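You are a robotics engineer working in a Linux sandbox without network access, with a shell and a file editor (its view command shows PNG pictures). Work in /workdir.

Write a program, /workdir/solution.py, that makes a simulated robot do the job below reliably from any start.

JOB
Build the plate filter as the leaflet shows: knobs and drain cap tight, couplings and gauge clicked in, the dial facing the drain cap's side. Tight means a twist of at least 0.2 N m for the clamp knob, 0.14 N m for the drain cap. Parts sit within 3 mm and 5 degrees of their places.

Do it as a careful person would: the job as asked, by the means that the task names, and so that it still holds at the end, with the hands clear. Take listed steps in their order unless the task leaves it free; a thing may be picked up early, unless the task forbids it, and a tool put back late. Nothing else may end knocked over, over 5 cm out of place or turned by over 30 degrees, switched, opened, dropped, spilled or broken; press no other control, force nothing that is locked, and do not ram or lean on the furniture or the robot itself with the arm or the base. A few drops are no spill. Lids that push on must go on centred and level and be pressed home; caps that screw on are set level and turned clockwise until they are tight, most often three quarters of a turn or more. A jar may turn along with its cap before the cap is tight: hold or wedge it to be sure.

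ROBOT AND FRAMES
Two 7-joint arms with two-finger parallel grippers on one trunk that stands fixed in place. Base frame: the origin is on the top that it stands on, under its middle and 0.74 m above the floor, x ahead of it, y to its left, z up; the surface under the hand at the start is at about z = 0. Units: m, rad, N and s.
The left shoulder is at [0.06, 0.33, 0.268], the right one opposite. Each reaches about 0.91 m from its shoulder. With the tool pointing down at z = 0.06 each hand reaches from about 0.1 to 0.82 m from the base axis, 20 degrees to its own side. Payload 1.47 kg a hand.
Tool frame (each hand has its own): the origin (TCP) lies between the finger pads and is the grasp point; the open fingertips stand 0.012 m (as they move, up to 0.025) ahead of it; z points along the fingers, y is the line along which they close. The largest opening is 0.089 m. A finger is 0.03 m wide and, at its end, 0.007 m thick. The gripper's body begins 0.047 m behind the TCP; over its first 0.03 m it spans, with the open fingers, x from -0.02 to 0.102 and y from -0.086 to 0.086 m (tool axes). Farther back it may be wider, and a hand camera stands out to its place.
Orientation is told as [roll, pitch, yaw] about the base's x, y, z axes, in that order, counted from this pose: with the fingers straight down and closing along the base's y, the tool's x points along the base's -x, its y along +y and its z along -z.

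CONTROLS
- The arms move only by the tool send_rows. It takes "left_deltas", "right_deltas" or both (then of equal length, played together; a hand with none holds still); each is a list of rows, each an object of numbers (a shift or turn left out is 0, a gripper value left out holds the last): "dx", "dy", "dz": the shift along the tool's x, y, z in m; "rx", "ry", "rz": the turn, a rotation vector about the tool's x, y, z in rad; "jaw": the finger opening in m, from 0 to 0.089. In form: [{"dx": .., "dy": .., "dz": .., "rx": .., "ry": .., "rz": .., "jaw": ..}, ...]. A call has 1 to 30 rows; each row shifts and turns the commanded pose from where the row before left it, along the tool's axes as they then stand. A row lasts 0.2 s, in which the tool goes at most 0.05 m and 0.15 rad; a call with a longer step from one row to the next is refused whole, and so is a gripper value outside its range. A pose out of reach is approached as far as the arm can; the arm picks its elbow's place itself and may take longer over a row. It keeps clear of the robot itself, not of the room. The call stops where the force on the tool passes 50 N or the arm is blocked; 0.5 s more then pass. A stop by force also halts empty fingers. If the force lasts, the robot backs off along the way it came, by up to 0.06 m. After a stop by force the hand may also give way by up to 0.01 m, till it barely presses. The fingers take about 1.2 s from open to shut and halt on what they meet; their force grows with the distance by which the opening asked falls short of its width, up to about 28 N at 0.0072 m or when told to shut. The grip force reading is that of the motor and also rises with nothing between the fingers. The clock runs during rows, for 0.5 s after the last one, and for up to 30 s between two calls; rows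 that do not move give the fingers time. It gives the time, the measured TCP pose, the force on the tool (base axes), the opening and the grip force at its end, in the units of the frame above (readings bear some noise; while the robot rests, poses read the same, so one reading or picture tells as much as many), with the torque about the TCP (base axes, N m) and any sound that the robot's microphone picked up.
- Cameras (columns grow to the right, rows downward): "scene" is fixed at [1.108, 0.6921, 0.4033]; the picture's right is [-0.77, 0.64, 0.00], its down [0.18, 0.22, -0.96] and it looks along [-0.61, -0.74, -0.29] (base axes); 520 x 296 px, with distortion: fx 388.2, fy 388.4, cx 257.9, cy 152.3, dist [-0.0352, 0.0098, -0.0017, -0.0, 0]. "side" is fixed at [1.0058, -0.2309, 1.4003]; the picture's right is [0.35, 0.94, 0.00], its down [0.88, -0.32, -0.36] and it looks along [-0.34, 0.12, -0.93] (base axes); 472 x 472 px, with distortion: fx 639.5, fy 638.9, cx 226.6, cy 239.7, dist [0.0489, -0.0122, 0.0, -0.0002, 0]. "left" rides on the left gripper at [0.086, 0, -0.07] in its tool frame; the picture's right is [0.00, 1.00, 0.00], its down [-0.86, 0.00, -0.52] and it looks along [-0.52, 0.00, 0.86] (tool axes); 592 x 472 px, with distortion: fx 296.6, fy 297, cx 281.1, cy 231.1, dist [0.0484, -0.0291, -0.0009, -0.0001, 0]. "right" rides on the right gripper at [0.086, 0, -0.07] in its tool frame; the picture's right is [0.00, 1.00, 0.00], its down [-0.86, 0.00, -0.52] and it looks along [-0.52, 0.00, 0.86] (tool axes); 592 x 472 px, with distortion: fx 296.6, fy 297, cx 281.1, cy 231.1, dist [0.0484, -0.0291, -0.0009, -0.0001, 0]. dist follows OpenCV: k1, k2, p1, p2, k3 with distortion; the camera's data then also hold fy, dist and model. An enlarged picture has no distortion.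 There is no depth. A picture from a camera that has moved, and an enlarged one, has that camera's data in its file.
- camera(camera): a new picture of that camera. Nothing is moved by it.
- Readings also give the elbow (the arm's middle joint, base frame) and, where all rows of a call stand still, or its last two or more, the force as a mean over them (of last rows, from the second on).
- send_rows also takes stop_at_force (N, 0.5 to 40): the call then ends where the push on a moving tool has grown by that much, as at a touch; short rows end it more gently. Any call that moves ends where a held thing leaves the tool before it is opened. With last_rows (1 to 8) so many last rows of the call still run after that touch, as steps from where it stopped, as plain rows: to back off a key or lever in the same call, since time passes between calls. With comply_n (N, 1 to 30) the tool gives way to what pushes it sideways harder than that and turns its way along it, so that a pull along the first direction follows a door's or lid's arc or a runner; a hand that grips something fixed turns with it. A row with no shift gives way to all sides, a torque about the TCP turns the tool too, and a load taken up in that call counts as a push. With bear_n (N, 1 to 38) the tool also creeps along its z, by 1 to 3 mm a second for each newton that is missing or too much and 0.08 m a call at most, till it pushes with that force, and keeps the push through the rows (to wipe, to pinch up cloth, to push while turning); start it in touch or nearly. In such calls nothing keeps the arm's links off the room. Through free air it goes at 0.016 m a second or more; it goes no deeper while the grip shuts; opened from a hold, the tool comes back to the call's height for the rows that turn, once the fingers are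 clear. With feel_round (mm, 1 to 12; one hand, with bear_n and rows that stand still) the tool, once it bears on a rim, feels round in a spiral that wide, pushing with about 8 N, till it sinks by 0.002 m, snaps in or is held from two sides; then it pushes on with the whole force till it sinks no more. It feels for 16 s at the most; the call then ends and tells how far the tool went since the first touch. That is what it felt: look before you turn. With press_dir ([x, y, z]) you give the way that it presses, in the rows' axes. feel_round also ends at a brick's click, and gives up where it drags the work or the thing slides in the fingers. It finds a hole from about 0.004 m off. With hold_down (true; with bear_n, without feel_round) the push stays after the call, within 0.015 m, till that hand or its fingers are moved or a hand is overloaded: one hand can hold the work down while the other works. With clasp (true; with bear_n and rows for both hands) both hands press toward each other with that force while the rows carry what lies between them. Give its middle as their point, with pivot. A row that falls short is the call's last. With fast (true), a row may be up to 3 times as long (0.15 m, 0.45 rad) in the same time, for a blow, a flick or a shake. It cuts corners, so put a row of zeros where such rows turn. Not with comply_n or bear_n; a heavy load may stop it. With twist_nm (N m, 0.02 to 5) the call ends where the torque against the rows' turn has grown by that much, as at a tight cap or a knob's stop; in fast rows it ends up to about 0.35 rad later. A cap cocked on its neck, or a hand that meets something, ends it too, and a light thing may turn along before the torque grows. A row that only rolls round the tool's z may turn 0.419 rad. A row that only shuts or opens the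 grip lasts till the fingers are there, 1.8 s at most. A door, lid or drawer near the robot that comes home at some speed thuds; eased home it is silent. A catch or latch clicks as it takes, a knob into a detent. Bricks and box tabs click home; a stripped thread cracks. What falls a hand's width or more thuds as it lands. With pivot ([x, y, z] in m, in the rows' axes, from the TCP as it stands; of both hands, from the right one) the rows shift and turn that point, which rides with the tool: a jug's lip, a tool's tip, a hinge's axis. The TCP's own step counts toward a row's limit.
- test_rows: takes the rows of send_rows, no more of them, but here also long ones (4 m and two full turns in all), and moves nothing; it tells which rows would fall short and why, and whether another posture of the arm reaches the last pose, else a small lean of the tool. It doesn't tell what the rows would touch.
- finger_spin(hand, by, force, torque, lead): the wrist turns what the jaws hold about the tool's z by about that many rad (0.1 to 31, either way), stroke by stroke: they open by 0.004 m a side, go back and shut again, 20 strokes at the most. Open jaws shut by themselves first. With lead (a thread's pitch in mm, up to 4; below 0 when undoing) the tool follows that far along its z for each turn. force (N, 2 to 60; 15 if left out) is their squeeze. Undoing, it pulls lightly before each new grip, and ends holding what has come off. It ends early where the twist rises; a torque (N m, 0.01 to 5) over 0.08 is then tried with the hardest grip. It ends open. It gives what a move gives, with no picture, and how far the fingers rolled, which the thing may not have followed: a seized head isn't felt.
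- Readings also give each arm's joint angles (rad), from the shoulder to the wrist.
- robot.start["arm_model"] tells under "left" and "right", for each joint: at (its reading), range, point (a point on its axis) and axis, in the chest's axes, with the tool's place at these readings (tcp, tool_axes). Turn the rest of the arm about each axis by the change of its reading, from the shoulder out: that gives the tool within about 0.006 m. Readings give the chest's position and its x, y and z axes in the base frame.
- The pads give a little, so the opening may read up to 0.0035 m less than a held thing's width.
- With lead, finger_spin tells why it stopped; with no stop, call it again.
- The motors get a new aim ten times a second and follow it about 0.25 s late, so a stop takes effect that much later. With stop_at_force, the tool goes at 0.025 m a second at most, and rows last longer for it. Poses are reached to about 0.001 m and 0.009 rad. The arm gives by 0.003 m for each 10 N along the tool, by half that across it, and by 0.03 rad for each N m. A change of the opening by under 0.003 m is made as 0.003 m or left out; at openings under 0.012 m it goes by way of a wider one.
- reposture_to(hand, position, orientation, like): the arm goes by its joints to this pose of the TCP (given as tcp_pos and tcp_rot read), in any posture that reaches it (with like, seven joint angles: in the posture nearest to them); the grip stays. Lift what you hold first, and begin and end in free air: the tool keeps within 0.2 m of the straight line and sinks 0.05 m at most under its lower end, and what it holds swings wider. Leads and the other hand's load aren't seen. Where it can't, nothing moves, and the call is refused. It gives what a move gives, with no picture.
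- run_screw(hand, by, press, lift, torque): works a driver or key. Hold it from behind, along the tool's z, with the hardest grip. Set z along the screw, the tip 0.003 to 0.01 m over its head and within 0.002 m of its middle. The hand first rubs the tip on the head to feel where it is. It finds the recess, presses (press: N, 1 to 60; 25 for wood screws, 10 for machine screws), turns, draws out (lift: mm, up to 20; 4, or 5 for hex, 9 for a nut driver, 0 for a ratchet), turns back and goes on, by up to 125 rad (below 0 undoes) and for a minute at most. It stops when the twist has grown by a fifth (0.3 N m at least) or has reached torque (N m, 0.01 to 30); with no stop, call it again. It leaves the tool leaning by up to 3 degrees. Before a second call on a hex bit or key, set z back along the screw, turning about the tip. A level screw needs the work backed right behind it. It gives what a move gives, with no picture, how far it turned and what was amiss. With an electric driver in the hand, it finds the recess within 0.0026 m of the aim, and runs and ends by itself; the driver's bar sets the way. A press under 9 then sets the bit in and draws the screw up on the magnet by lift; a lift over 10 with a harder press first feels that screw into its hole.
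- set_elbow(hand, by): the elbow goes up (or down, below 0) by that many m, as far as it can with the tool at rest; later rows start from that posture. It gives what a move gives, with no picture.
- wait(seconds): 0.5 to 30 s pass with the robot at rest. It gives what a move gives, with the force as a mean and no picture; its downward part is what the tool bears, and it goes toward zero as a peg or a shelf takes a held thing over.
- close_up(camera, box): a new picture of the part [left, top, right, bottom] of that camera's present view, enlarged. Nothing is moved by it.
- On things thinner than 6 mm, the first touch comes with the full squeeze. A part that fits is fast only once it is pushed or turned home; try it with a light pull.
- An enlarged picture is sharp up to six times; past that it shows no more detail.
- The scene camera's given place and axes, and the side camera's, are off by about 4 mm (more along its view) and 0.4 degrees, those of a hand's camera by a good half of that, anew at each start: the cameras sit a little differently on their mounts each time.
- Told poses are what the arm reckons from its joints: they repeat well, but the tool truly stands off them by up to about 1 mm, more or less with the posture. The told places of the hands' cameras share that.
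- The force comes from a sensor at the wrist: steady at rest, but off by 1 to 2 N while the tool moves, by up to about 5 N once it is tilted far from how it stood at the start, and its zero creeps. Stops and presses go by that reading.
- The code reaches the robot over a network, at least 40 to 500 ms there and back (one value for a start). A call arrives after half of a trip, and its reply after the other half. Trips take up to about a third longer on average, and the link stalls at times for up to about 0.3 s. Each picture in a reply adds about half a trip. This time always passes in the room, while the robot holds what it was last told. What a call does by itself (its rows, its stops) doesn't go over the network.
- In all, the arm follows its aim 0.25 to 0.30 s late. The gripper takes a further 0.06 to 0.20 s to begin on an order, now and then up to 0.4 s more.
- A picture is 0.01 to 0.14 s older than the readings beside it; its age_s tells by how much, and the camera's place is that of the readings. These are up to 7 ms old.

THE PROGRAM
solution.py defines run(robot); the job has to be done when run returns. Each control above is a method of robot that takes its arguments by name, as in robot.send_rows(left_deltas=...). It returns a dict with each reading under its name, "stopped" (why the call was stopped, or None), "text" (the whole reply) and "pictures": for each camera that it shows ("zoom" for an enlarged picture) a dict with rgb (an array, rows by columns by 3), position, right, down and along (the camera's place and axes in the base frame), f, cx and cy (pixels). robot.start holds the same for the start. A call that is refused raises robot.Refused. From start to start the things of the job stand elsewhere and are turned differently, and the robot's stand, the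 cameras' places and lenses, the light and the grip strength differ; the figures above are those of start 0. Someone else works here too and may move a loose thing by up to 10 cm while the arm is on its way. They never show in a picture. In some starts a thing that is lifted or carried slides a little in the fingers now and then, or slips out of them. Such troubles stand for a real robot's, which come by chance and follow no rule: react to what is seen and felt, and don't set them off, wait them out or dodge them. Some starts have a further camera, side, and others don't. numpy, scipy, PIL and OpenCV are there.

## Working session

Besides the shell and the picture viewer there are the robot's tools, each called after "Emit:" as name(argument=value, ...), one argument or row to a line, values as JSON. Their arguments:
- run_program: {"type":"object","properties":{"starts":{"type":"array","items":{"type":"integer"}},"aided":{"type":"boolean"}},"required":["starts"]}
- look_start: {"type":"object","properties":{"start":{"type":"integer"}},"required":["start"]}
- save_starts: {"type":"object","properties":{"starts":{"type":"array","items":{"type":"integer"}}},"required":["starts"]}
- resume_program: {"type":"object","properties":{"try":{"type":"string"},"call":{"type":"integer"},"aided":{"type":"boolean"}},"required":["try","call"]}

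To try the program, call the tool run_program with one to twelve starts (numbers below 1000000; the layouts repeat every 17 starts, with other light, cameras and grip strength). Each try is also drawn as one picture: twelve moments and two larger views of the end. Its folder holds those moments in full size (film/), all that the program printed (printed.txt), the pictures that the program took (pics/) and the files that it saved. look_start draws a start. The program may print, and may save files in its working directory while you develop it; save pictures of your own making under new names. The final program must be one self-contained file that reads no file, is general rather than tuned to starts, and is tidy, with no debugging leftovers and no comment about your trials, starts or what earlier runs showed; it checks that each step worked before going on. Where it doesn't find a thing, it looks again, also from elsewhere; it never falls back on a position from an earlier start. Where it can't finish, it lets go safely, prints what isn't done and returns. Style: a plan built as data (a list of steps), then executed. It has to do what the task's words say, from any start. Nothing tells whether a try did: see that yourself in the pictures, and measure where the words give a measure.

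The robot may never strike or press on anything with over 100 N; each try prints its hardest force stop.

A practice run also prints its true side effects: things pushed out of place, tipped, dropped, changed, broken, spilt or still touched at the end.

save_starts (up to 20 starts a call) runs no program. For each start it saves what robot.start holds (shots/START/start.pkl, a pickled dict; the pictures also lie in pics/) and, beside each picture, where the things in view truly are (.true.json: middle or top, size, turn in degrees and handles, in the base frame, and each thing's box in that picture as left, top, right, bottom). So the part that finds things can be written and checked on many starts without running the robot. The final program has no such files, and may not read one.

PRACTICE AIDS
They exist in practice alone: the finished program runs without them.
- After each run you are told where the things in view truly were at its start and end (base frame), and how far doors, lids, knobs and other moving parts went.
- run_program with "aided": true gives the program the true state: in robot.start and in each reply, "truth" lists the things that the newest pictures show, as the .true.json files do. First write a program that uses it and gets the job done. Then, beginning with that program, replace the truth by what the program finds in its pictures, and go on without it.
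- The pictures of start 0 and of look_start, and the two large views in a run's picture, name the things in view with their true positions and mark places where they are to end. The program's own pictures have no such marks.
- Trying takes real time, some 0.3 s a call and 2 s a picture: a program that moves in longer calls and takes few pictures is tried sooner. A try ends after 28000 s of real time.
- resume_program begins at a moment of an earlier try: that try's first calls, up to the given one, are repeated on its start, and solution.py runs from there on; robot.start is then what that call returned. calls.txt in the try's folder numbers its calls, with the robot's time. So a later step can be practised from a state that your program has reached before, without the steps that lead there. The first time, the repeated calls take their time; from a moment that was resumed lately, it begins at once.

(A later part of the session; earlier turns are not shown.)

Emit:
run_program(
  starts=[1,7,3,4],
  aided=true,
)

```text
start 1: the program ran to its end; ended at 998 s after 580 calls; force stops 0; side effects: none; picture: runs/032_start1/film.png
truly, at the start (base frame, m): feed plate middle [0.535, -0.22, 0.021], turned 90.0 degrees; coarse pad middle [0.645, 0.28, 0.019], turned 90.0 degrees; drain plate middle [0.635, -0.365, 0.021], turned 90.0 degrees; coarse pad middle [0.565, 0.12, 0.019], turned 90.0 degrees; feed plate middle [0.435, -0.365, 0.021], turned 90.0 degrees; fine pad middle [0.645, 0.12, 0.019], turned 90.0 degrees; drain plate middle [0.635, -0.22, 0.021], turned 90.0 degrees; fine pad middle [0.565, 0.2, 0.019], turned 90.0 degrees; feed plate middle [0.535, -0.365, 0.021], turned 90.0 degrees; fine pad middle [0.645, 0.2, 0.019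], turned 90.0 degrees; filter head middle [0.428, -0.234, 0.029], turned 151.0 degrees; clamp knob middle [0.627, 0.028, 0.023], turned 26.0 degrees; clamp knob middle [0.435, 0.165, 0.02], turned -38.0 degrees; inlet coupling middle [0.412, -0.063, 0.018], turned -119.0 degrees; outlet coupling middle [0.381, 0.172, 0.018], turned -171.0 degrees; drain cap middle [0.573, 0.304, 0.017], turned -39.0 degrees
truly, at the end (base frame, m): feed plate middle [0.499, -0.03, 0.071], turned 90.0 degrees; coarse pad middle [0.5, -0.03, 0.063], turned 0.0 degrees; drain plate middle [0.499, -0.03, 0.057], turned 90.0 degrees; coarse pad middle [0.499, -0.03, 0.049], turned 165.0 degrees; feed plate middle [0.499, -0.03, 0.099], turned 90.0 degrees; fine pad middle [0.499, -0.03, 0.105], turned 76.0 degrees; drain plate middle [0.499, -0.03, 0.085], turned 90.0 degrees; fine pad middle [0.499, -0.03, 0.077], turned 75.0 degrees; feed plate middle [0.499, -0.03, 0.044], turned 90.0 degrees; fine pad middle [0.499, -0.03, 0.091], turned 106.0 degrees; filter head middle [0.5, -0.03, 0.123], turned -90.0 degrees; clamp knob middle [0.499, -0.072, 0.138], turned -26.0 degrees; clamp knob middle [0.435, 0.165, 0.02], turned -38.0 degrees; inlet coupling middle [0.412, -0.063, 0.018], turned -119.0 degrees; outlet coupling middle [0.38, 0.172, 0.018], turned -171.0 degrees; drain cap middle [0.573, 0.304, 0.017], turned -39.0 degrees
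first knob on its rod: the knob would not go down into place
second knob on its rod: there is no clear way to take the knob to its place
second knob on its rod: there is no clear way to take the knob to its place
second knob on its rod: there is no clear way to take the knob to its place

start 7: the program ran to its end; ended at 370 s after 274 calls; force stops 0; side effects: none; picture: runs/032_start7/film.png
truly, at the start (base frame, m): feed plate middle [0.535, -0.27, 0.021], turned 90.0 degrees; coarse pad middle [0.645, 0.23, 0.019], turned 90.0 degrees; drain plate middle [0.635, -0.415, 0.021], turned 90.0 degrees; coarse pad middle [0.565, 0.07, 0.019], turned 90.0 degrees; feed plate middle [0.435, -0.415, 0.021], turned 90.0 degrees; fine pad middle [0.645, 0.07, 0.019], turned 90.0 degrees; drain plate middle [0.635, -0.27, 0.021], turned 90.0 degrees; fine pad middle [0.565, 0.15, 0.019], turned 90.0 degrees; feed plate middle [0.535, -0.415, 0.021], turned 90.0 degrees; fine pad middle [0.645, 0.15, 0.019], turned 90.0 degrees; filter head middle [0.396, -0.232, 0.027], turned 92.0 degrees; clamp knob middle [0.623, -0.116, 0.023], turned -2.0 degrees; clamp knob middle [0.422, -0.037, 0.023], turned -14.0 degrees; inlet coupling middle [0.441, 0.068, 0.018], turned 78.0 degrees; outlet coupling middle [0.646, 0.018, 0.018], turned 172.0 degrees; drain cap middle [0.709, 0.187, 0.013], turned -62.0 degrees
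truly, at the end (base frame, m): feed plate middle [0.5, -0.08, 0.044], turned 89.0 degrees; coarse pad middle [0.501, -0.081, 0.063], turned -15.0 degrees; drain plate middle [0.583, -0.281, 0.014], turned 112.0 degrees; coarse pad middle [0.501, -0.081, 0.049], turned 76.0 degrees; feed plate middle [0.435, -0.415, 0.021], turned 90.0 degrees; fine pad middle [0.645, 0.07, 0.019], turned 90.0 degrees; drain plate middle [0.501, -0.08, 0.057], turned 90.0 degrees; fine pad middle [0.501, -0.08, 0.077], turned 61.0 degrees; feed plate middle [0.501, -0.08, 0.071], turned 90.0 degrees; fine pad middle [0.645, 0.15, 0.019], turned 90.0 degrees; filter head middle [0.396, -0.232, 0.027], turned 92.0 degrees; clamp knob middle [0.623, -0.116, 0.023], turned -2.0 degrees; clamp knob middle [0.422, -0.037, 0.023], turned -14.0 degrees; inlet coupling middle [0.445, 0.068, 0.018], turned 1.0 degrees; outlet coupling middle [0.647, 0.022, 0.018], turned 83.0 degrees; drain cap middle [0.709, 0.187, 0.013], turned -62.0 degrees
layer 4: drain plate on the rods: the drain plate slipped out of the fingers
layer 4: drain plate on the rods: there is no clear way to take the drain plate to its place
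layer 4: drain plate on the rods: there is no clear way to take the drain plate to its place

start 3: the program ran to its end; ended at 1651 s after 978 calls; force stops 1, the hardest at 50 N; side effects: none; picture: runs/032_start3/film.png
truly, at the start (base frame, m): feed plate middle [0.535, -0.17, 0.021], turned 90.0 degrees; coarse pad middle [0.645, 0.33, 0.019], turned 90.0 degrees; drain plate middle [0.635, -0.315, 0.021], turned 90.0 degrees; coarse pad middle [0.565, 0.17, 0.019], turned 90.0 degrees; feed plate middle [0.435, -0.315, 0.021], turned 90.0 degrees; fine pad middle [0.645, 0.17, 0.019], turned 90.0 degrees; drain plate middle [0.635, -0.17, 0.021], turned 90.0 degrees; fine pad middle [0.565, 0.25, 0.019], turned 90.0 degrees; feed plate middle [0.535, -0.315, 0.021], turned 90.0 degrees; fine pad middle [0.645, 0.25, 0.019], turned 90.0 degrees; filter head middle [0.425, -0.187, 0.03], turned -77.0 degrees; clamp knob middle [0.385, 0.09, 0.023], turned 133.0 degrees; clamp knob middle [0.459, 0.157, 0.023], turned -118.0 degrees; inlet coupling middle [0.613, 0.061, 0.018], turned -110.0 degrees; outlet coupling middle [0.719, 0.226, 0.01], turned 52.0 degrees; drain cap middle [0.514, 0.386, 0.017], turned -110.0 degrees
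truly, at the end (base frame, m): feed plate middle [0.5, 0.021, 0.071], turned 91.0 degrees; coarse pad middle [0.5, 0.02, 0.063], turned 92.0 degrees; drain plate middle [0.499, 0.021, 0.057], turned 91.0 degrees; coarse pad middle [0.5, 0.021, 0.049], turned 1.0 degrees; feed plate middle [0.499, 0.021, 0.099], turned -89.0 degrees; fine pad middle [0.499, 0.02, 0.105], turned 1.0 degrees; drain plate middle [0.5, 0.02, 0.085], turned 91.0 degrees; fine pad middle [0.5, 0.021, 0.077], turned 166.0 degrees; feed plate middle [0.5, 0.021, 0.044], turned 91.0 degrees; fine pad middle [0.5, 0.021, 0.091], turned 166.0 degrees; filter head middle [0.499, 0.021, 0.122], turned -89.0 degrees; clamp knob middle [0.5, -0.022, 0.137], turned 14.0 degrees; clamp knob middle [0.499, 0.062, 0.136], turned 114.0 degrees; inlet coupling middle [0.566, -0.041, 0.055], turned -97.0 degrees; outlet coupling middle [0.564, 0.084, 0.055], turned 176.0 degrees; drain cap middle [0.565, 0.021, 0.038], turned -110.0 degrees
blue coupling clicked in: the blue coupling has not clicked in
blue coupling clicked in: the blue coupling did not stay in its seat
gauge in the head: there is no clear way to take the gauge to its place
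gauge in the head: there is no clear way to take the gauge to its place
gauge in the head: there is no clear way to take the gauge to its place

start 4: the program ran to its end; ended at 569 s after 492 calls; force stops 0; side effects: none; picture: runs/032_start4/film.png
truly, at the start (base frame, m): feed plate middle [0.535, -0.27, 0.021], turned 90.0 degrees; coarse pad middle [0.645, 0.23, 0.019], turned 90.0 degrees; drain plate middle [0.635, -0.415, 0.021], turned 90.0 degrees; coarse pad middle [0.565, 0.07, 0.019], turned 90.0 degrees; feed plate middle [0.435, -0.415, 0.021], turned 90.0 degrees; fine pad middle [0.645, 0.07, 0.019], turned 90.0 degrees; drain plate middle [0.635, -0.27, 0.021], turned 90.0 degrees; fine pad middle [0.565, 0.15, 0.019], turned 90.0 degrees; feed plate middle [0.535, -0.415, 0.021], turned 90.0 degrees; fine pad middle [0.645, 0.15, 0.019], turned 90.0 degrees; filter head middle [0.435, -0.27, 0.03], turned 90.0 degrees; clamp knob middle [0.629, -0.091, 0.023], turned -22.0 degrees; clamp knob middle [0.305, 0.166, 0.015], turned 35.0 degrees; inlet coupling middle [0.629, -0.037, 0.018], turned -125.0 degrees; outlet coupling middle [0.388, 0.061, 0.018], turned -47.0 degrees; drain cap middle [0.527, 0.203, 0.017], turned 108.0 degrees
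truly, at the end (base frame, m): feed plate middle [0.501, -0.08, 0.044], turned 90.0 degrees; coarse pad middle [0.499, -0.081, 0.055], turned 179.0 degrees; drain plate middle [0.635, -0.415, 0.021], turned 90.0 degrees; coarse pad middle [0.501, -0.08, 0.049], turned 0.0 degrees; feed plate middle [0.435, -0.415, 0.021], turned 90.0 degrees; fine pad middle [0.645, 0.07, 0.019], turned 90.0 degrees; drain plate middle [0.635, -0.27, 0.021], turned 90.0 degrees; fine pad middle [0.565, 0.15, 0.019], turned 90.0 degrees; feed plate middle [0.535, -0.415, 0.021], turned 90.0 degrees; fine pad middle [0.645, 0.15, 0.019], turned 90.0 degrees; filter head middle [0.435, -0.27, 0.03], turned 90.0 degrees; clamp knob middle [0.629, -0.091, 0.023], turned -22.0 degrees; clamp knob middle [0.305, 0.166, 0.015], turned 35.0 degrees; inlet coupling middle [0.626, -0.035, 0.018], turned 145.0 degrees; outlet coupling middle [0.386, 0.06, 0.018], turned -136.0 degrees; drain cap middle [0.527, 0.203, 0.017], turned 108.0 degrees
layer 1: coarse pad in its plate: the coarse pad would not go down into place
layer 1: coarse pad in its plate: the coarse pad would not go down into place
layer 1: coarse pad in its plate: the coarse pad would not go down into place
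```

```bash
cd /workdir; for s in 1 7 3 4; do echo start $s; tail -1 runs/032_start$s/dbg.txt; stat -c '%w %y' runs/032_start$s/dbg.txt runs/032_start$s/step00.pkl; grep -E "TROUBLE|MISS[E]|leant|heard|TEST|REPOST|DETOUR|ELBOW" runs/032_start$s/dbg.txt | cut -c1-260; done
```

```text
start 1
 578   994 1576 GAVE UP
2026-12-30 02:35:19.946102086 +0000 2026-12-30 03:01:35.604569831 +0000
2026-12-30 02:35:20.046102089 +0000 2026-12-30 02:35:20.052058211 +0000
  41    58   74  ELBOW left [-0.0512, 0.2971, 0.5421] [-0.333, -0.576, -0.098, 2.154, -0.054, 1.564, -1.016] []
  53    76   97  ELBOW right [0.097, -0.371, 0.561] [-1.66, 0.241, 2.262, 2.311, -0.302, 0.653, 0.215] []
  82   129  179 ELBOW right [-0.0742, -0.3632, 0.532] [-3.046, 0.644, 2.761, 2.154, -0.223, 1.592, -0.82] []
 137   230  318 ELBOW left [-0.0539, 0.3119, 0.5419] [-0.234, -0.572, -0.169, 2.149, -0.087, 1.56, -0.981] []
 360   614  825 ELBOW right [0.099, -0.2632, 0.555] [-1.368, -0.171, 1.721, 2.499, -0.019, 0.688, 0.874] []
 367   629  851 ELBOW right [0.1968, -0.303, 0.5309] [-0.061, 0.344, 0.733, 1.874, -0.267, 1.026, -0.782] []
 487   805 1261 TROUBLE Trouble('the knob would not go down into place')
 572   979 1561 TROUBLE Trouble('there is no clear way to take the knob to its place')
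 574   985 1567 TROUBLE Trouble('there is no clear way to take the knob to its place')
 576   989 1572 TROUBLE Trouble('there is no clear way to take the knob to its place')
start 7
 272   367  519 GAVE UP
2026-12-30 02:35:19.630102074 +0000 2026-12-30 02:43:58.934121054 +0000
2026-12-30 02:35:19.710102077 +0000 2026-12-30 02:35:19.715858071 +0000
  38    42   57  ELBOW left [-0.066, 0.3349, 0.538] [-0.073, -0.606, -0.271, 2.155, -0.155, 1.576, -0.895] []
  44    51   69  ELBOW right [0.172, -0.3139, 0.543] [-0.164, 0.239, 0.717, 1.768, -0.164, 1.199, 1.299] []
 254   347  496 TROUBLE Slipped('the drain plate slipped out of the fingers')
 268   360  514 TROUBLE Trouble('there is no clear way to take the drain plate to its place')
 270   365  517 TROUBLE Trouble('there is no clear way to take the drain plate to its place')
start 3
 977  1650 2514 send10  l(330.6 469.4 370.2|y-0.603 l0.001,0.005) r0.85 q3 -0.3 e0.54 F[ 0.6  1.  -0.1] T0.0 w88.8 ['stops so far: 1, the hardest at 50 N']
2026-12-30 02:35:20.682102113 +0000 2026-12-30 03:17:14.642193996 +0000
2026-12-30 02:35:20.750102115 +0000 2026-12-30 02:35:20.754168009 +0000
  48    59   82  ELBOW left [-0.056, 0.3079, 0.5409] [-0.253, -0.581, -0.155, 2.149, -0.084, 1.573, -0.981] []
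  69    87  118 ELBOW right [-0.0759, -0.3899, 0.5261] [-2.887, 0.675, 2.663, 2.14, -0.288, 1.62, -0.745] []
 285   419  564 ELBOW left [-0.0529, 0.3049, 0.542] [-0.278, -0.574, -0.141, 2.155, -0.072, 1.557, -0.997] []
 338   503  674 ELBOW left [-0.0629, 0.3341, 0.5389] [-0.08, -0.593, -0.271, 2.147, -0.15, 1.578, -0.906] []
 505   789 1119 ELBOW left [0.2131, 0.2632, 0.5141] [0.272, 0.433, 0.475, 1.503, -0.199, 1.25, -2.421] []
 684  1118 1646 MISSED left (515.6 385.1 111.6|y-0.274 l0.081,0.289) by [0.0055 0.0134] (510.1 384.6 111.6|y-0.261 l0.077,0.294) [-0.401  0.326  0.354  1.963 -0.218  1.173 -0.194] clock: 1117.7 | left_tcp_pos: [0.5101, 0.3846, 0.1116] | left_tcp_rot: [0.002, -
 788  1334 1956 send9  r(570.8 -64.2 77.2|y1.740 l1.295,0.222) r-2.31 q3 0.8 e0.39 F[ 0.4  0.8 -2.4] T0.06 w19.6 ['the right upper arm leant on something, up to 28 N']
 789  1336 1959 ELBOW right [0.3082, -0.3591, 0.431] [-0.182, 0.824, 0.323, 1.744, 1.173, 1.244, -2.477] ['the right upper arm leant on something, up to 14 N']
 820  1392 2074 send1  r(563.1 -43.7 103.6|y-0.963 l0.018,-0.035) r1.28 q3 -0.5 e0.50 F[ 5.1  1.6 28.3] T0.0 w0.0 ['heard: snap']
 827  1403 2086 ELBOW right [-0.068, -0.3501, 0.5359] [0.021, -0.616, -0.333, 2.145, -0.19, 1.587, -0.853] []
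 846  1439 2126 ELBOW left [0.3298, 0.3591, 0.3899] [-0.169, 0.981, 0.318, 1.367, 0.754, 1.51, -2.327] []
 882  1499 2273 TROUBLE Trouble('the blue coupling has not clicked in')
 900  1520 2309 send1  l(566.7 83.6 103.8|y1.175 l-0.012,-0.018) r-1.49 q3 -0.4 e0.51 F[0.5 0.8 0.6] T0.0 w0.0 ['heard: snap', 'stops so far: 1, the hardest at 50 N', 'stopped in row 1 (left hand): the force on the tool passed its limit at 50 N (the readings a
 911  1531 2320 TROUBLE Trouble('the blue coupling did not stay in its seat')
 929  1568 2363 send3  l(560.7 99.5 94.1|y-1.282 l-0.908,-0.307) r2.44 q3 0.4 e0.52 F[0.9 0.8 1. ] T-0.12 w19.6 ['heard: pop', 'stops so far: 1, the hardest at 50 N']
 964  1626 2487 send1  l(564.4 81.5 103.6|y-0.741 l-0.016,-0.049) r0.24 q3 0.1 e0.52 F[ 3.  -2.8 39.7] T0.0 w0.0 ['heard: snap', 'stops so far: 1, the hardest at 50 N']
 969  1631 2497 TROUBLE Trouble('there is no clear way to take the gauge to its place')
 971  1636 2502 TROUBLE Trouble('there is no clear way to take the gauge to its place')
 973  1641 2508 TROUBLE Trouble('there is no clear way to take the gauge to its place')
start 4
 490   565 1053 GAVE UP
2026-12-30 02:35:20.474102105 +0000 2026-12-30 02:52:53.930140608 +0000
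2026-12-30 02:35:20.570102109 +0000 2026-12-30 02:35:20.576342160 +0000
  37    37   52  ELBOW left [-0.069, 0.351, 0.536] [0.026, -0.618, -0.339, 2.145, -0.194, 1.592, -0.855] []
  44    48   65  ELBOW right [0.1679, -0.311, 0.5451] [-0.127, 0.223, 0.672, 1.778, -0.148, 1.185, 1.285] []
 244   287  516 TROUBLE Trouble('the coarse pad would not go down into place')
 371   435  788 TROUBLE Trouble('the coarse pad would not go down into place')
 382   455  814 ELBOW right [0.2121, -0.2391, 0.5072] [0.38, 0.482, 0.559, 1.662, -0.356, 1.374, -0.225] []
 487   559 1043 TROUBLE Trouble('the coarse pad would not go down into place')
```

```bash
cd /workdir; wc -l src/*.py; ls runs | tail -12; nproc; free -g
```

```text
   83 src/a_geometry.py
  269 src/b_shapes.py
  157 src/c_fit.py
  243 src/d_search.py
  239 src/e_arm.py
  142 src/f_clutter.py
  239 src/g_bench.py
  112 src/h_routes.py
  236 src/i_carry.py
  233 src/j_fasten.py
   82 src/k_plan.py
 2035 total
024_start0
025_start0
026_start0
027_start0
028_start0
029_start0
030_start0
031_start0
032_start1
032_start3
032_start4
032_start7
2
               total        used        free      shared  buff/cache   available
Mem:               3           0           3           0           0           3
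Swap:              0           0           0
```

```bash
cd /workdir; cat src/a_*.py src/b_*.py
```

```text
import itertools
from dataclasses import dataclass
from functools import cached_property

import cv2
import numpy as np
from scipy.spatial import KDTree
from scipy.spatial.transform import Rotation

MM = 0.001
X, Y, Z = np.eye(3)


# ---------------------------------------------------------------- geometry

def unit(v):
    return v / np.maximum(np.linalg.norm(v, axis=-1, keepdims=True), 1e-12)


def turn(rotvec):
    return Rotation.from_rotvec(rotvec).as_matrix()


def rotvec_of(R):
    return Rotation.from_matrix(R).as_rotvec()


def frame(R=np.eye(3), p=(0, 0, 0)):
    T = np.eye(4)
    T[:3, :3], T[:3, 3] = R, p
    return T


def shifted(T, by):
    return frame(T[:3, :3], T[:3, 3] + by)


def raised(T, by):
    return shifted(T, Z * by)


def spun(T, angle):
    """A pose turned about its own z."""
    return T @ frame(turn(Z * angle))


def inverse(T):
    return frame(T[:3, :3].T, -T[:3, :3].T @ T[:3, 3])


def apply(T, points):
    return np.asarray(points) @ T[:3, :3].T + T[:3, 3]


def heading(angle):
    return np.array([np.cos(angle), np.sin(angle), 0.0])


def wrapped(angle):
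    return (angle + np.pi) % (2 * np.pi) - np.pi


def angle_between(a, b):
    return float(np.arccos(np.clip(unit(a) @ unit(b), -1, 1)))


def swing(a, b):
    """The shortest rotation that takes direction a to direction b."""
    return turn(unit(np.cross(a, b)) * angle_between(a, b))


def axes_from(z, y):
    """Right-handed axes with this z, and a y as near as can be to the one given."""
    x = unit(np.cross(y, z))
    return np.column_stack([x, np.cross(unit(z), x), unit(z)])


def flat_distance(a, b):
    return float(np.hypot(a[0] - b[0], a[1] - b[1]))


def spread(count, whole=2 * np.pi):
    return np.arange(count) * whole / count


# ---------------------------------------------------------------- shapes of the kit

def circle(radius, centre=(0, 0), lobes=0, depth=0.0):
    a = np.linspace(0, 2 * np.pi, int(np.clip(radius * 3.3, 20, 72)), endpoint=False)
    r = radius + depth * np.cos(lobes * a)
    return np.column_stack([r * np.cos(a), r * np.sin(a)]) + centre


def lozenge(waist, end, span, count=96):
    """Outline round a middle circle and two end circles that lie on the y axis."""
    points = np.vstack([circle(waist), circle(end, (0, span)), circle(end, (0, -span))])
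    hull = points[cv2.convexHull(points.astype(np.float32), returnPoints=False)[:, 0]]
    hull = np.vstack([hull, hull[:1]])
    run = np.concatenate([[0], np.cumsum(np.linalg.norm(np.diff(hull, axis=0), axis=1))])
    at = np.linspace(0, run[-1], count, endpoint=False)
    return np.column_stack([np.interp(at, run, hull[:, k]) for k in (0, 1)])


def rectangle(x0, x1, y0, y1, per_side=14):
    corners = np.array([(x0, y0), (x1, y0), (x1, y1), (x0, y1), (x0, y0)], float)
    return np.vstack([np.linspace(a, b, per_side, endpoint=False) for a, b in itertools.pairwise(corners)])


class Shape:
    """A thing as solids and visible edges. It is described in mm, z up as built, and kept in m."""

    def __init__(self, middle, rough=0.0):
        self.middle, self.rough = Z * middle * MM, rough * MM      # rough: how far the true edges stray from these
        self.cones, self.prisms, self.bores = [], [], []
        self.points, self.tangents, self.skin = np.empty((0, 3)), np.empty((0, 3)), np.empty((0, 3))

    def edge(self, outline, height, place=np.eye(4)):
        points = apply(place, np.column_stack([outline, np.full(len(outline), height)]) * MM)
        self.points = np.vstack([self.points, points])
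        self.tangents = np.vstack([self.tangents, unit(np.roll(points, -1, 0) - np.roll(points, 1, 0))])
        return self

    def cone(self, r0, h0, r1, h1, place=np.eye(4), outlined=True):
        self.cones.append((place, r0 * MM, h0 * MM, r1 * MM, h1 * MM, outlined))
        for t in np.linspace(0, 1, 2 + int((h1 - h0) / 5)):
            ring = circle(r0 + t * (r1 - r0))[::2]
            ring = np.column_stack([ring, np.full(len(ring), h0 + t * (h1 - h0))])
            self.skin = np.vstack([self.skin, apply(place, ring * MM)])
        return self

    def bore(self, radius, height, centre=(0, 0)):
        """A hole's edge at the bottom of its chamfer."""
        self.bores.append((np.array(centre) * MM, radius * MM, height * MM))
        return self.edge(circle(radius, centre), height)

    def prism(self, outline, h0, h1):
        side = np.roll(outline, -1, 0) - outline
        normals = unit(np.column_stack([side[:, 1], -side[:, 0]]))
        normals *= np.sign(np.sum(normals * (outline - outline.mean(0)), axis=1))[:, None]
        normals = np.unique(normals[::3].round(5), axis=0)
        self.prisms.append((normals, np.max(outline @ normals.T, axis=0) * MM, h0 * MM, h1 * MM))
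        for h in (h0, h1):
            self.skin = np.vstack([self.skin, np.column_stack([outline, np.full(len(outline), h)]) * MM])
        return self

    @cached_property
    def reach(self):
        """The radius of a ball round the middle that holds it all."""
        return np.linalg.norm(self.skin - self.middle, axis=1).max()

    @cached_property
    def top(self):
        return self.skin[:, 2].max()

    def distance(self, points):
        """Signed distance from the solids, short rather than long near their corners."""
        d = np.full(points.shape[:-1], np.inf)
        for place, r0, h0, r1, h1, _ in self.cones:
            q = (points - place[:3, 3]) @ place[:3, :3]
            h = q[..., 2]
            side = np.hypot(q[..., 0], q[..., 1]) - (r0 + (r1 - r0) * np.clip((h - h0) / (h1 - h0), 0, 1))
            d = np.minimum(d, np.maximum(side, np.maximum(h0 - h, h - h1)))
        for normals, offsets, h0, h1 in self.prisms:
            h = points[..., 2]
            side = np.max(points[..., :2] @ normals.T - offsets, axis=-1)
            d = np.minimum(d, np.maximum(side, np.maximum(h0 - h, h - h1)))
        return d

    def hides(self, points, eye, skip=0.5 * MM):
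        steps = np.concatenate([skip * 1.7 ** np.arange(5), np.arange(7, 75, 4) * MM])
        rays = points[:, None] + unit(eye - points)[:, None] * steps[None, :, None]
        inside = self.distance(rays) < -0.12 * MM
        for centre, radius, height in self.bores:
            rise = rays[..., 2] - height
            inside &= (rise < 0) | (np.linalg.norm(rays[..., :2] - centre, axis=-1) > radius + rise)
        return np.any(inside, axis=1)

    def edges_from(self, eye):
        """All edge points with their tangents: the fixed edges, and the outlines of the round parts."""
        points, tangents = [self.points], [self.tangents]
        for place, r0, h0, r1, h1, outlined in self.cones:
            e = (eye - place[:3, 3]) @ place[:3, :3]
            slope = (r1 - r0) / (h1 - h0)
            cosine = (r0 + slope * (e[2] - h0)) / max(np.hypot(e[0], e[1]), 1e-9)
            if not outlined or abs(cosine) > 0.9:
                continue
            count = int(np.clip((h1 - h0) / (1.6 * MM), 2, 20))
            t = (np.arange(count)[:, None] + 0.5) / count
            for sign in (-1, 1):
                out = heading(np.arctan2(e[1], e[0]) + sign * np.arccos(cosine))
                a, b = apply(place, [out * r0 + Z * h0, out * r1 + Z * h1])
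                points.append(a + t * (b - a))
                tangents.append(np.tile(unit(b - a), (count, 1)))
        return np.vstack(points), np.vstack(tangents)


def at(x, y):
    return frame(p=(x * MM, y * MM, 0))


ROD_SPAN, ROD_TOP, PEDESTAL_TOP = 42, 125, 29.7
PORT_X, PORT_SPAN, PORT_TOP, NIPPLE_TOP, BASE_TOP = 66, 62, 36.5, 32.5, 21
LAYER, PLATE_FLOOR, HEAD_THICKNESS, HEAD_TOP, PLUG = 14, 8, 14, 30, 14.2
MAT = (-127, 198, -416, 420)
MAT_THICKNESS = 8
SIDEWAYS = frame(turn(Y * np.pi / 2), Z * 54 * MM)


def base_shape():
    """The base, from the mat's top midway between the rods; x points to the drain's side."""
    s = Shape(20)
    for outline, foot, top in ((rectangle(-37.6, 85.4, -83.5, 83.5), 0, BASE_TOP),
                               (rectangle(-27.8, 27.8, -55.8, 55.8), BASE_TOP, PEDESTAL_TOP)):
        s.prism(outline, foot, top - 0.8).edge(outline, top - 0.7)
    for side in (-1, 1):
        port, rod = at(PORT_X, side * PORT_SPAN), at(0, side * ROD_SPAN)
        s.cone(10.9, BASE_TOP, 10.9, PORT_TOP, port).edge(circle(10.9), PORT_TOP, port).edge(circle(10.9), BASE_TOP, port)
        s.bore(5.4, PORT_TOP - 1.5, (PORT_X, side * PORT_SPAN))
        s.cone(3.8, PEDESTAL_TOP, 3.8, ROD_TOP - 1.2, rod).edge(circle(3), ROD_TOP, rod)
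    nipple = at(PORT_X, 0)
    s.cone(8, BASE_TOP, 8, NIPPLE_TOP - 1, nipple)
    return s.edge(circle(6.75), NIPPLE_TOP, nipple).edge(circle(4), NIPPLE_TOP, nipple)


def mat_shape():
    """The mat with its cups, pad pedestals and plate rails, in the base's frame."""
    s = Shape(0).prism(rectangle(*MAT, per_side=150), -MAT_THICKNESS, 0)
    for x, y in ((-90, 150), (-90, 220), (-50, 310)):
        s.cone(10, 0, 10, 16, at(x, y))
    for x, y in ((65, 150), (65, 230), (145, 150), (145, 230), (145, 310)):
        s.cone(16, 0, 16, 8, at(x, y))
    for x, y, side in itertools.product((-65, 35, 135), (-335, -190), (-24, 24)):
        s.prism(rectangle(x - 26, x + 26, y + side - 2.5, y + side + 2.5, per_side=9), 0, 7)
    return s


def room_shape():
    """What the hands keep out of: the bench top, the higher bench at the left, the clutter at the back right."""
    s = Shape(0).prism(rectangle(-700, 245, -900, 700, per_side=3), -60, -MAT_THICKNESS)
    s.prism(rectangle(-700, 500, 505, 1200, per_side=60), -60, 175)
    s.prism(rectangle(-700, 500, 560, 1200, per_side=60), 175, 250)
    return s.prism(rectangle(-400, -145, -600, -290, per_side=24), -10, 70)


def leaflet_shape():
    """The leaflet's board, upright on the middle of its lower edge, facing x."""
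    s = Shape(150)
    for h in range(0, 297, 27):
        s.prism(rectangle(-12, 0, -210, 210, per_side=24), h, h + 27)
    s.prisms = [s.prisms[0][:2] + (0, 297 * MM)]
    return s


def flange(thickness, middle):
    outline = lozenge(27.9, 11.9, ROD_SPAN)
    s = Shape(middle).prism(outline, 0, thickness).edge(outline, thickness - 0.3).edge(outline, 0.3)
    for side in (-1, 1):
        s.edge(circle(4.7, (0, side * ROD_SPAN)), thickness)
    return s


def plate_shape():
    s = flange(PLATE_FLOOR, 5).cone(27.5, PLATE_FLOOR, 27.5, 10.5, outlined=False)
    return s.edge(circle(27.8), 10.8).edge(circle(25.2), 11)


def head_shape():
    s = flange(HEAD_THICKNESS, 10).cone(11, HEAD_THICKNESS, 11, HEAD_TOP)
    return s.edge(circle(11), HEAD_TOP).edge(circle(6.8), HEAD_TOP).bore(5.4, HEAD_TOP - 1.5)


def pad_shape():
    return Shape(3).cone(22.9, 0.7, 22.9, 5.3).edge(circle(22.9), 5.3).edge(circle(22.9), 0.7)


def knob_shape():
    s = Shape(20).cone(8.4, 0, 8.4, 19.5).cone(12.5, 19.5, 12.5, 29.5, outlined=False)
    s.edge(circle(8.4), 0).edge(circle(8.4), 3.5).edge(circle(12.4, lobes=6, depth=1.18), 30)
    for height in (19.5, 28.5):
        star = circle(13.9, lobes=6, depth=1.18)
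        s.edge(star, height)
        s.skin = np.vstack([s.skin, s.points[-len(star):]])
    return s


def cap_shape():
    s = Shape(8.5, rough=0.5).cone(13.15, 0, 13.15, 15.6).cone(13.1, 15.6, 12, 16.9, outlined=False)
    for height in (0, 11, 15.6):
        s.edge(circle(13.1), height)
    return s.edge(circle(12.1), 16.9)


def plug(s):
    return s.cone(3.1, 0, 5, 2.9).cone(5, 2.9, 5, PLUG).edge(circle(3.1), 0)


def coupling_shape():
    s = plug(Shape(21.2, rough=0.3)).cone(9.95, 14.9, 9.95, 27.7).edge(circle(9.8), 14.8).edge(circle(9.8), 27.8)
    for height in (28, 35, 42):
        s.cone(5.1, height, 4.1, height + 7).edge(circle(5.1), height)
    return s.edge(circle(4.1), 49).edge(circle(2.9), 49)


def gauge_shape():
    """The gauge, its dial facing x."""
    s = plug(Shape(45)).cone(7.8, PLUG, 7.8, 35).edge(circle(7.8), PLUG).cone(20, -7.6, 20, 7.6, SIDEWAYS)
    for side in (-1, 1):
        s.edge(circle(20), side * 7.6, SIDEWAYS).edge(circle(18.6), side * 9.1, SIDEWAYS)
    return s


BASE, MAT_SHAPE, ROOM, LEAFLET = base_shape(), mat_shape(), room_shape(), leaflet_shape()
LEAFLET_LEAN = frame(turn(-Y * np.radians(30)))


@dataclass(eq=False)
class Kind:
    name: str
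    family: str
    shape: Shape
    count: int
    colours: tuple        # what it may look like, in the light and in the shade
    cues: tuple           # sets of colours whose patches lead to it
    painted: tuple        # radius, foot and top (mm) of a stretch of the axis that has its colours
    blob: tuple           # least and greatest area (mm^2) of a patch that may be this kind


PLATE, PAD, COUPLING = plate_shape(), pad_shape(), coupling_shape()
LIGHT, DARK, AMBER = ("white", "steel"), ("grey", "black"), ("orange", "brown")
KINDS = {k.name: k for k in (
    Kind("feed plate", "plate", PLATE, 3, AMBER, (AMBER,), (22, 8, 9), (900, 9000)),
    Kind("drain plate", "plate", PLATE, 2, LIGHT, (LIGHT,), (22, 8, 9), (900, 9000)),
    Kind("coarse pad", "pad", PAD, 2, ("brown",), (("brown",),), (20, 5, 6), (500, 5000)),
    Kind("fine pad", "pad", PAD, 3, LIGHT, (("white",), LIGHT), (20, 5, 6), (500, 5000)),
    Kind("head", "head", head_shape(), 1, LIGHT + DARK, (LIGHT, LIGHT + DARK), (24, 13, 14), (900, 9000)),
    Kind("knob", "knob", knob_shape(), 2, DARK + ("steel",), (DARK + ("steel",), ("shade",)), (11, 20, 30), (40, 1900)),
    Kind("drain cap", "cap", cap_shape(), 1, ("yellow",), (("yellow",),), (11, 5, 16), (200, 1600)),
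    Kind("red coupling", "coupling", COUPLING, 1, ("red",), (("red",),), (8.5, 16, 26), (70, 900)),
    Kind("blue coupling", "coupling", COUPLING, 1, ("blue",), (("blue",),), (8.5, 16, 26), (70, 900)),
    Kind("gauge", "gauge", gauge_shape(), 1, ("yellow",), (("yellow",),), (5, 15, 30), (80, 900)),
)}


@dataclass(eq=False)
class Part:
    kind: Kind
    pose: np.ndarray
    score: float = 0.0

    @property
    def middle(self):
        return apply(self.pose, self.kind.shape.middle)
```

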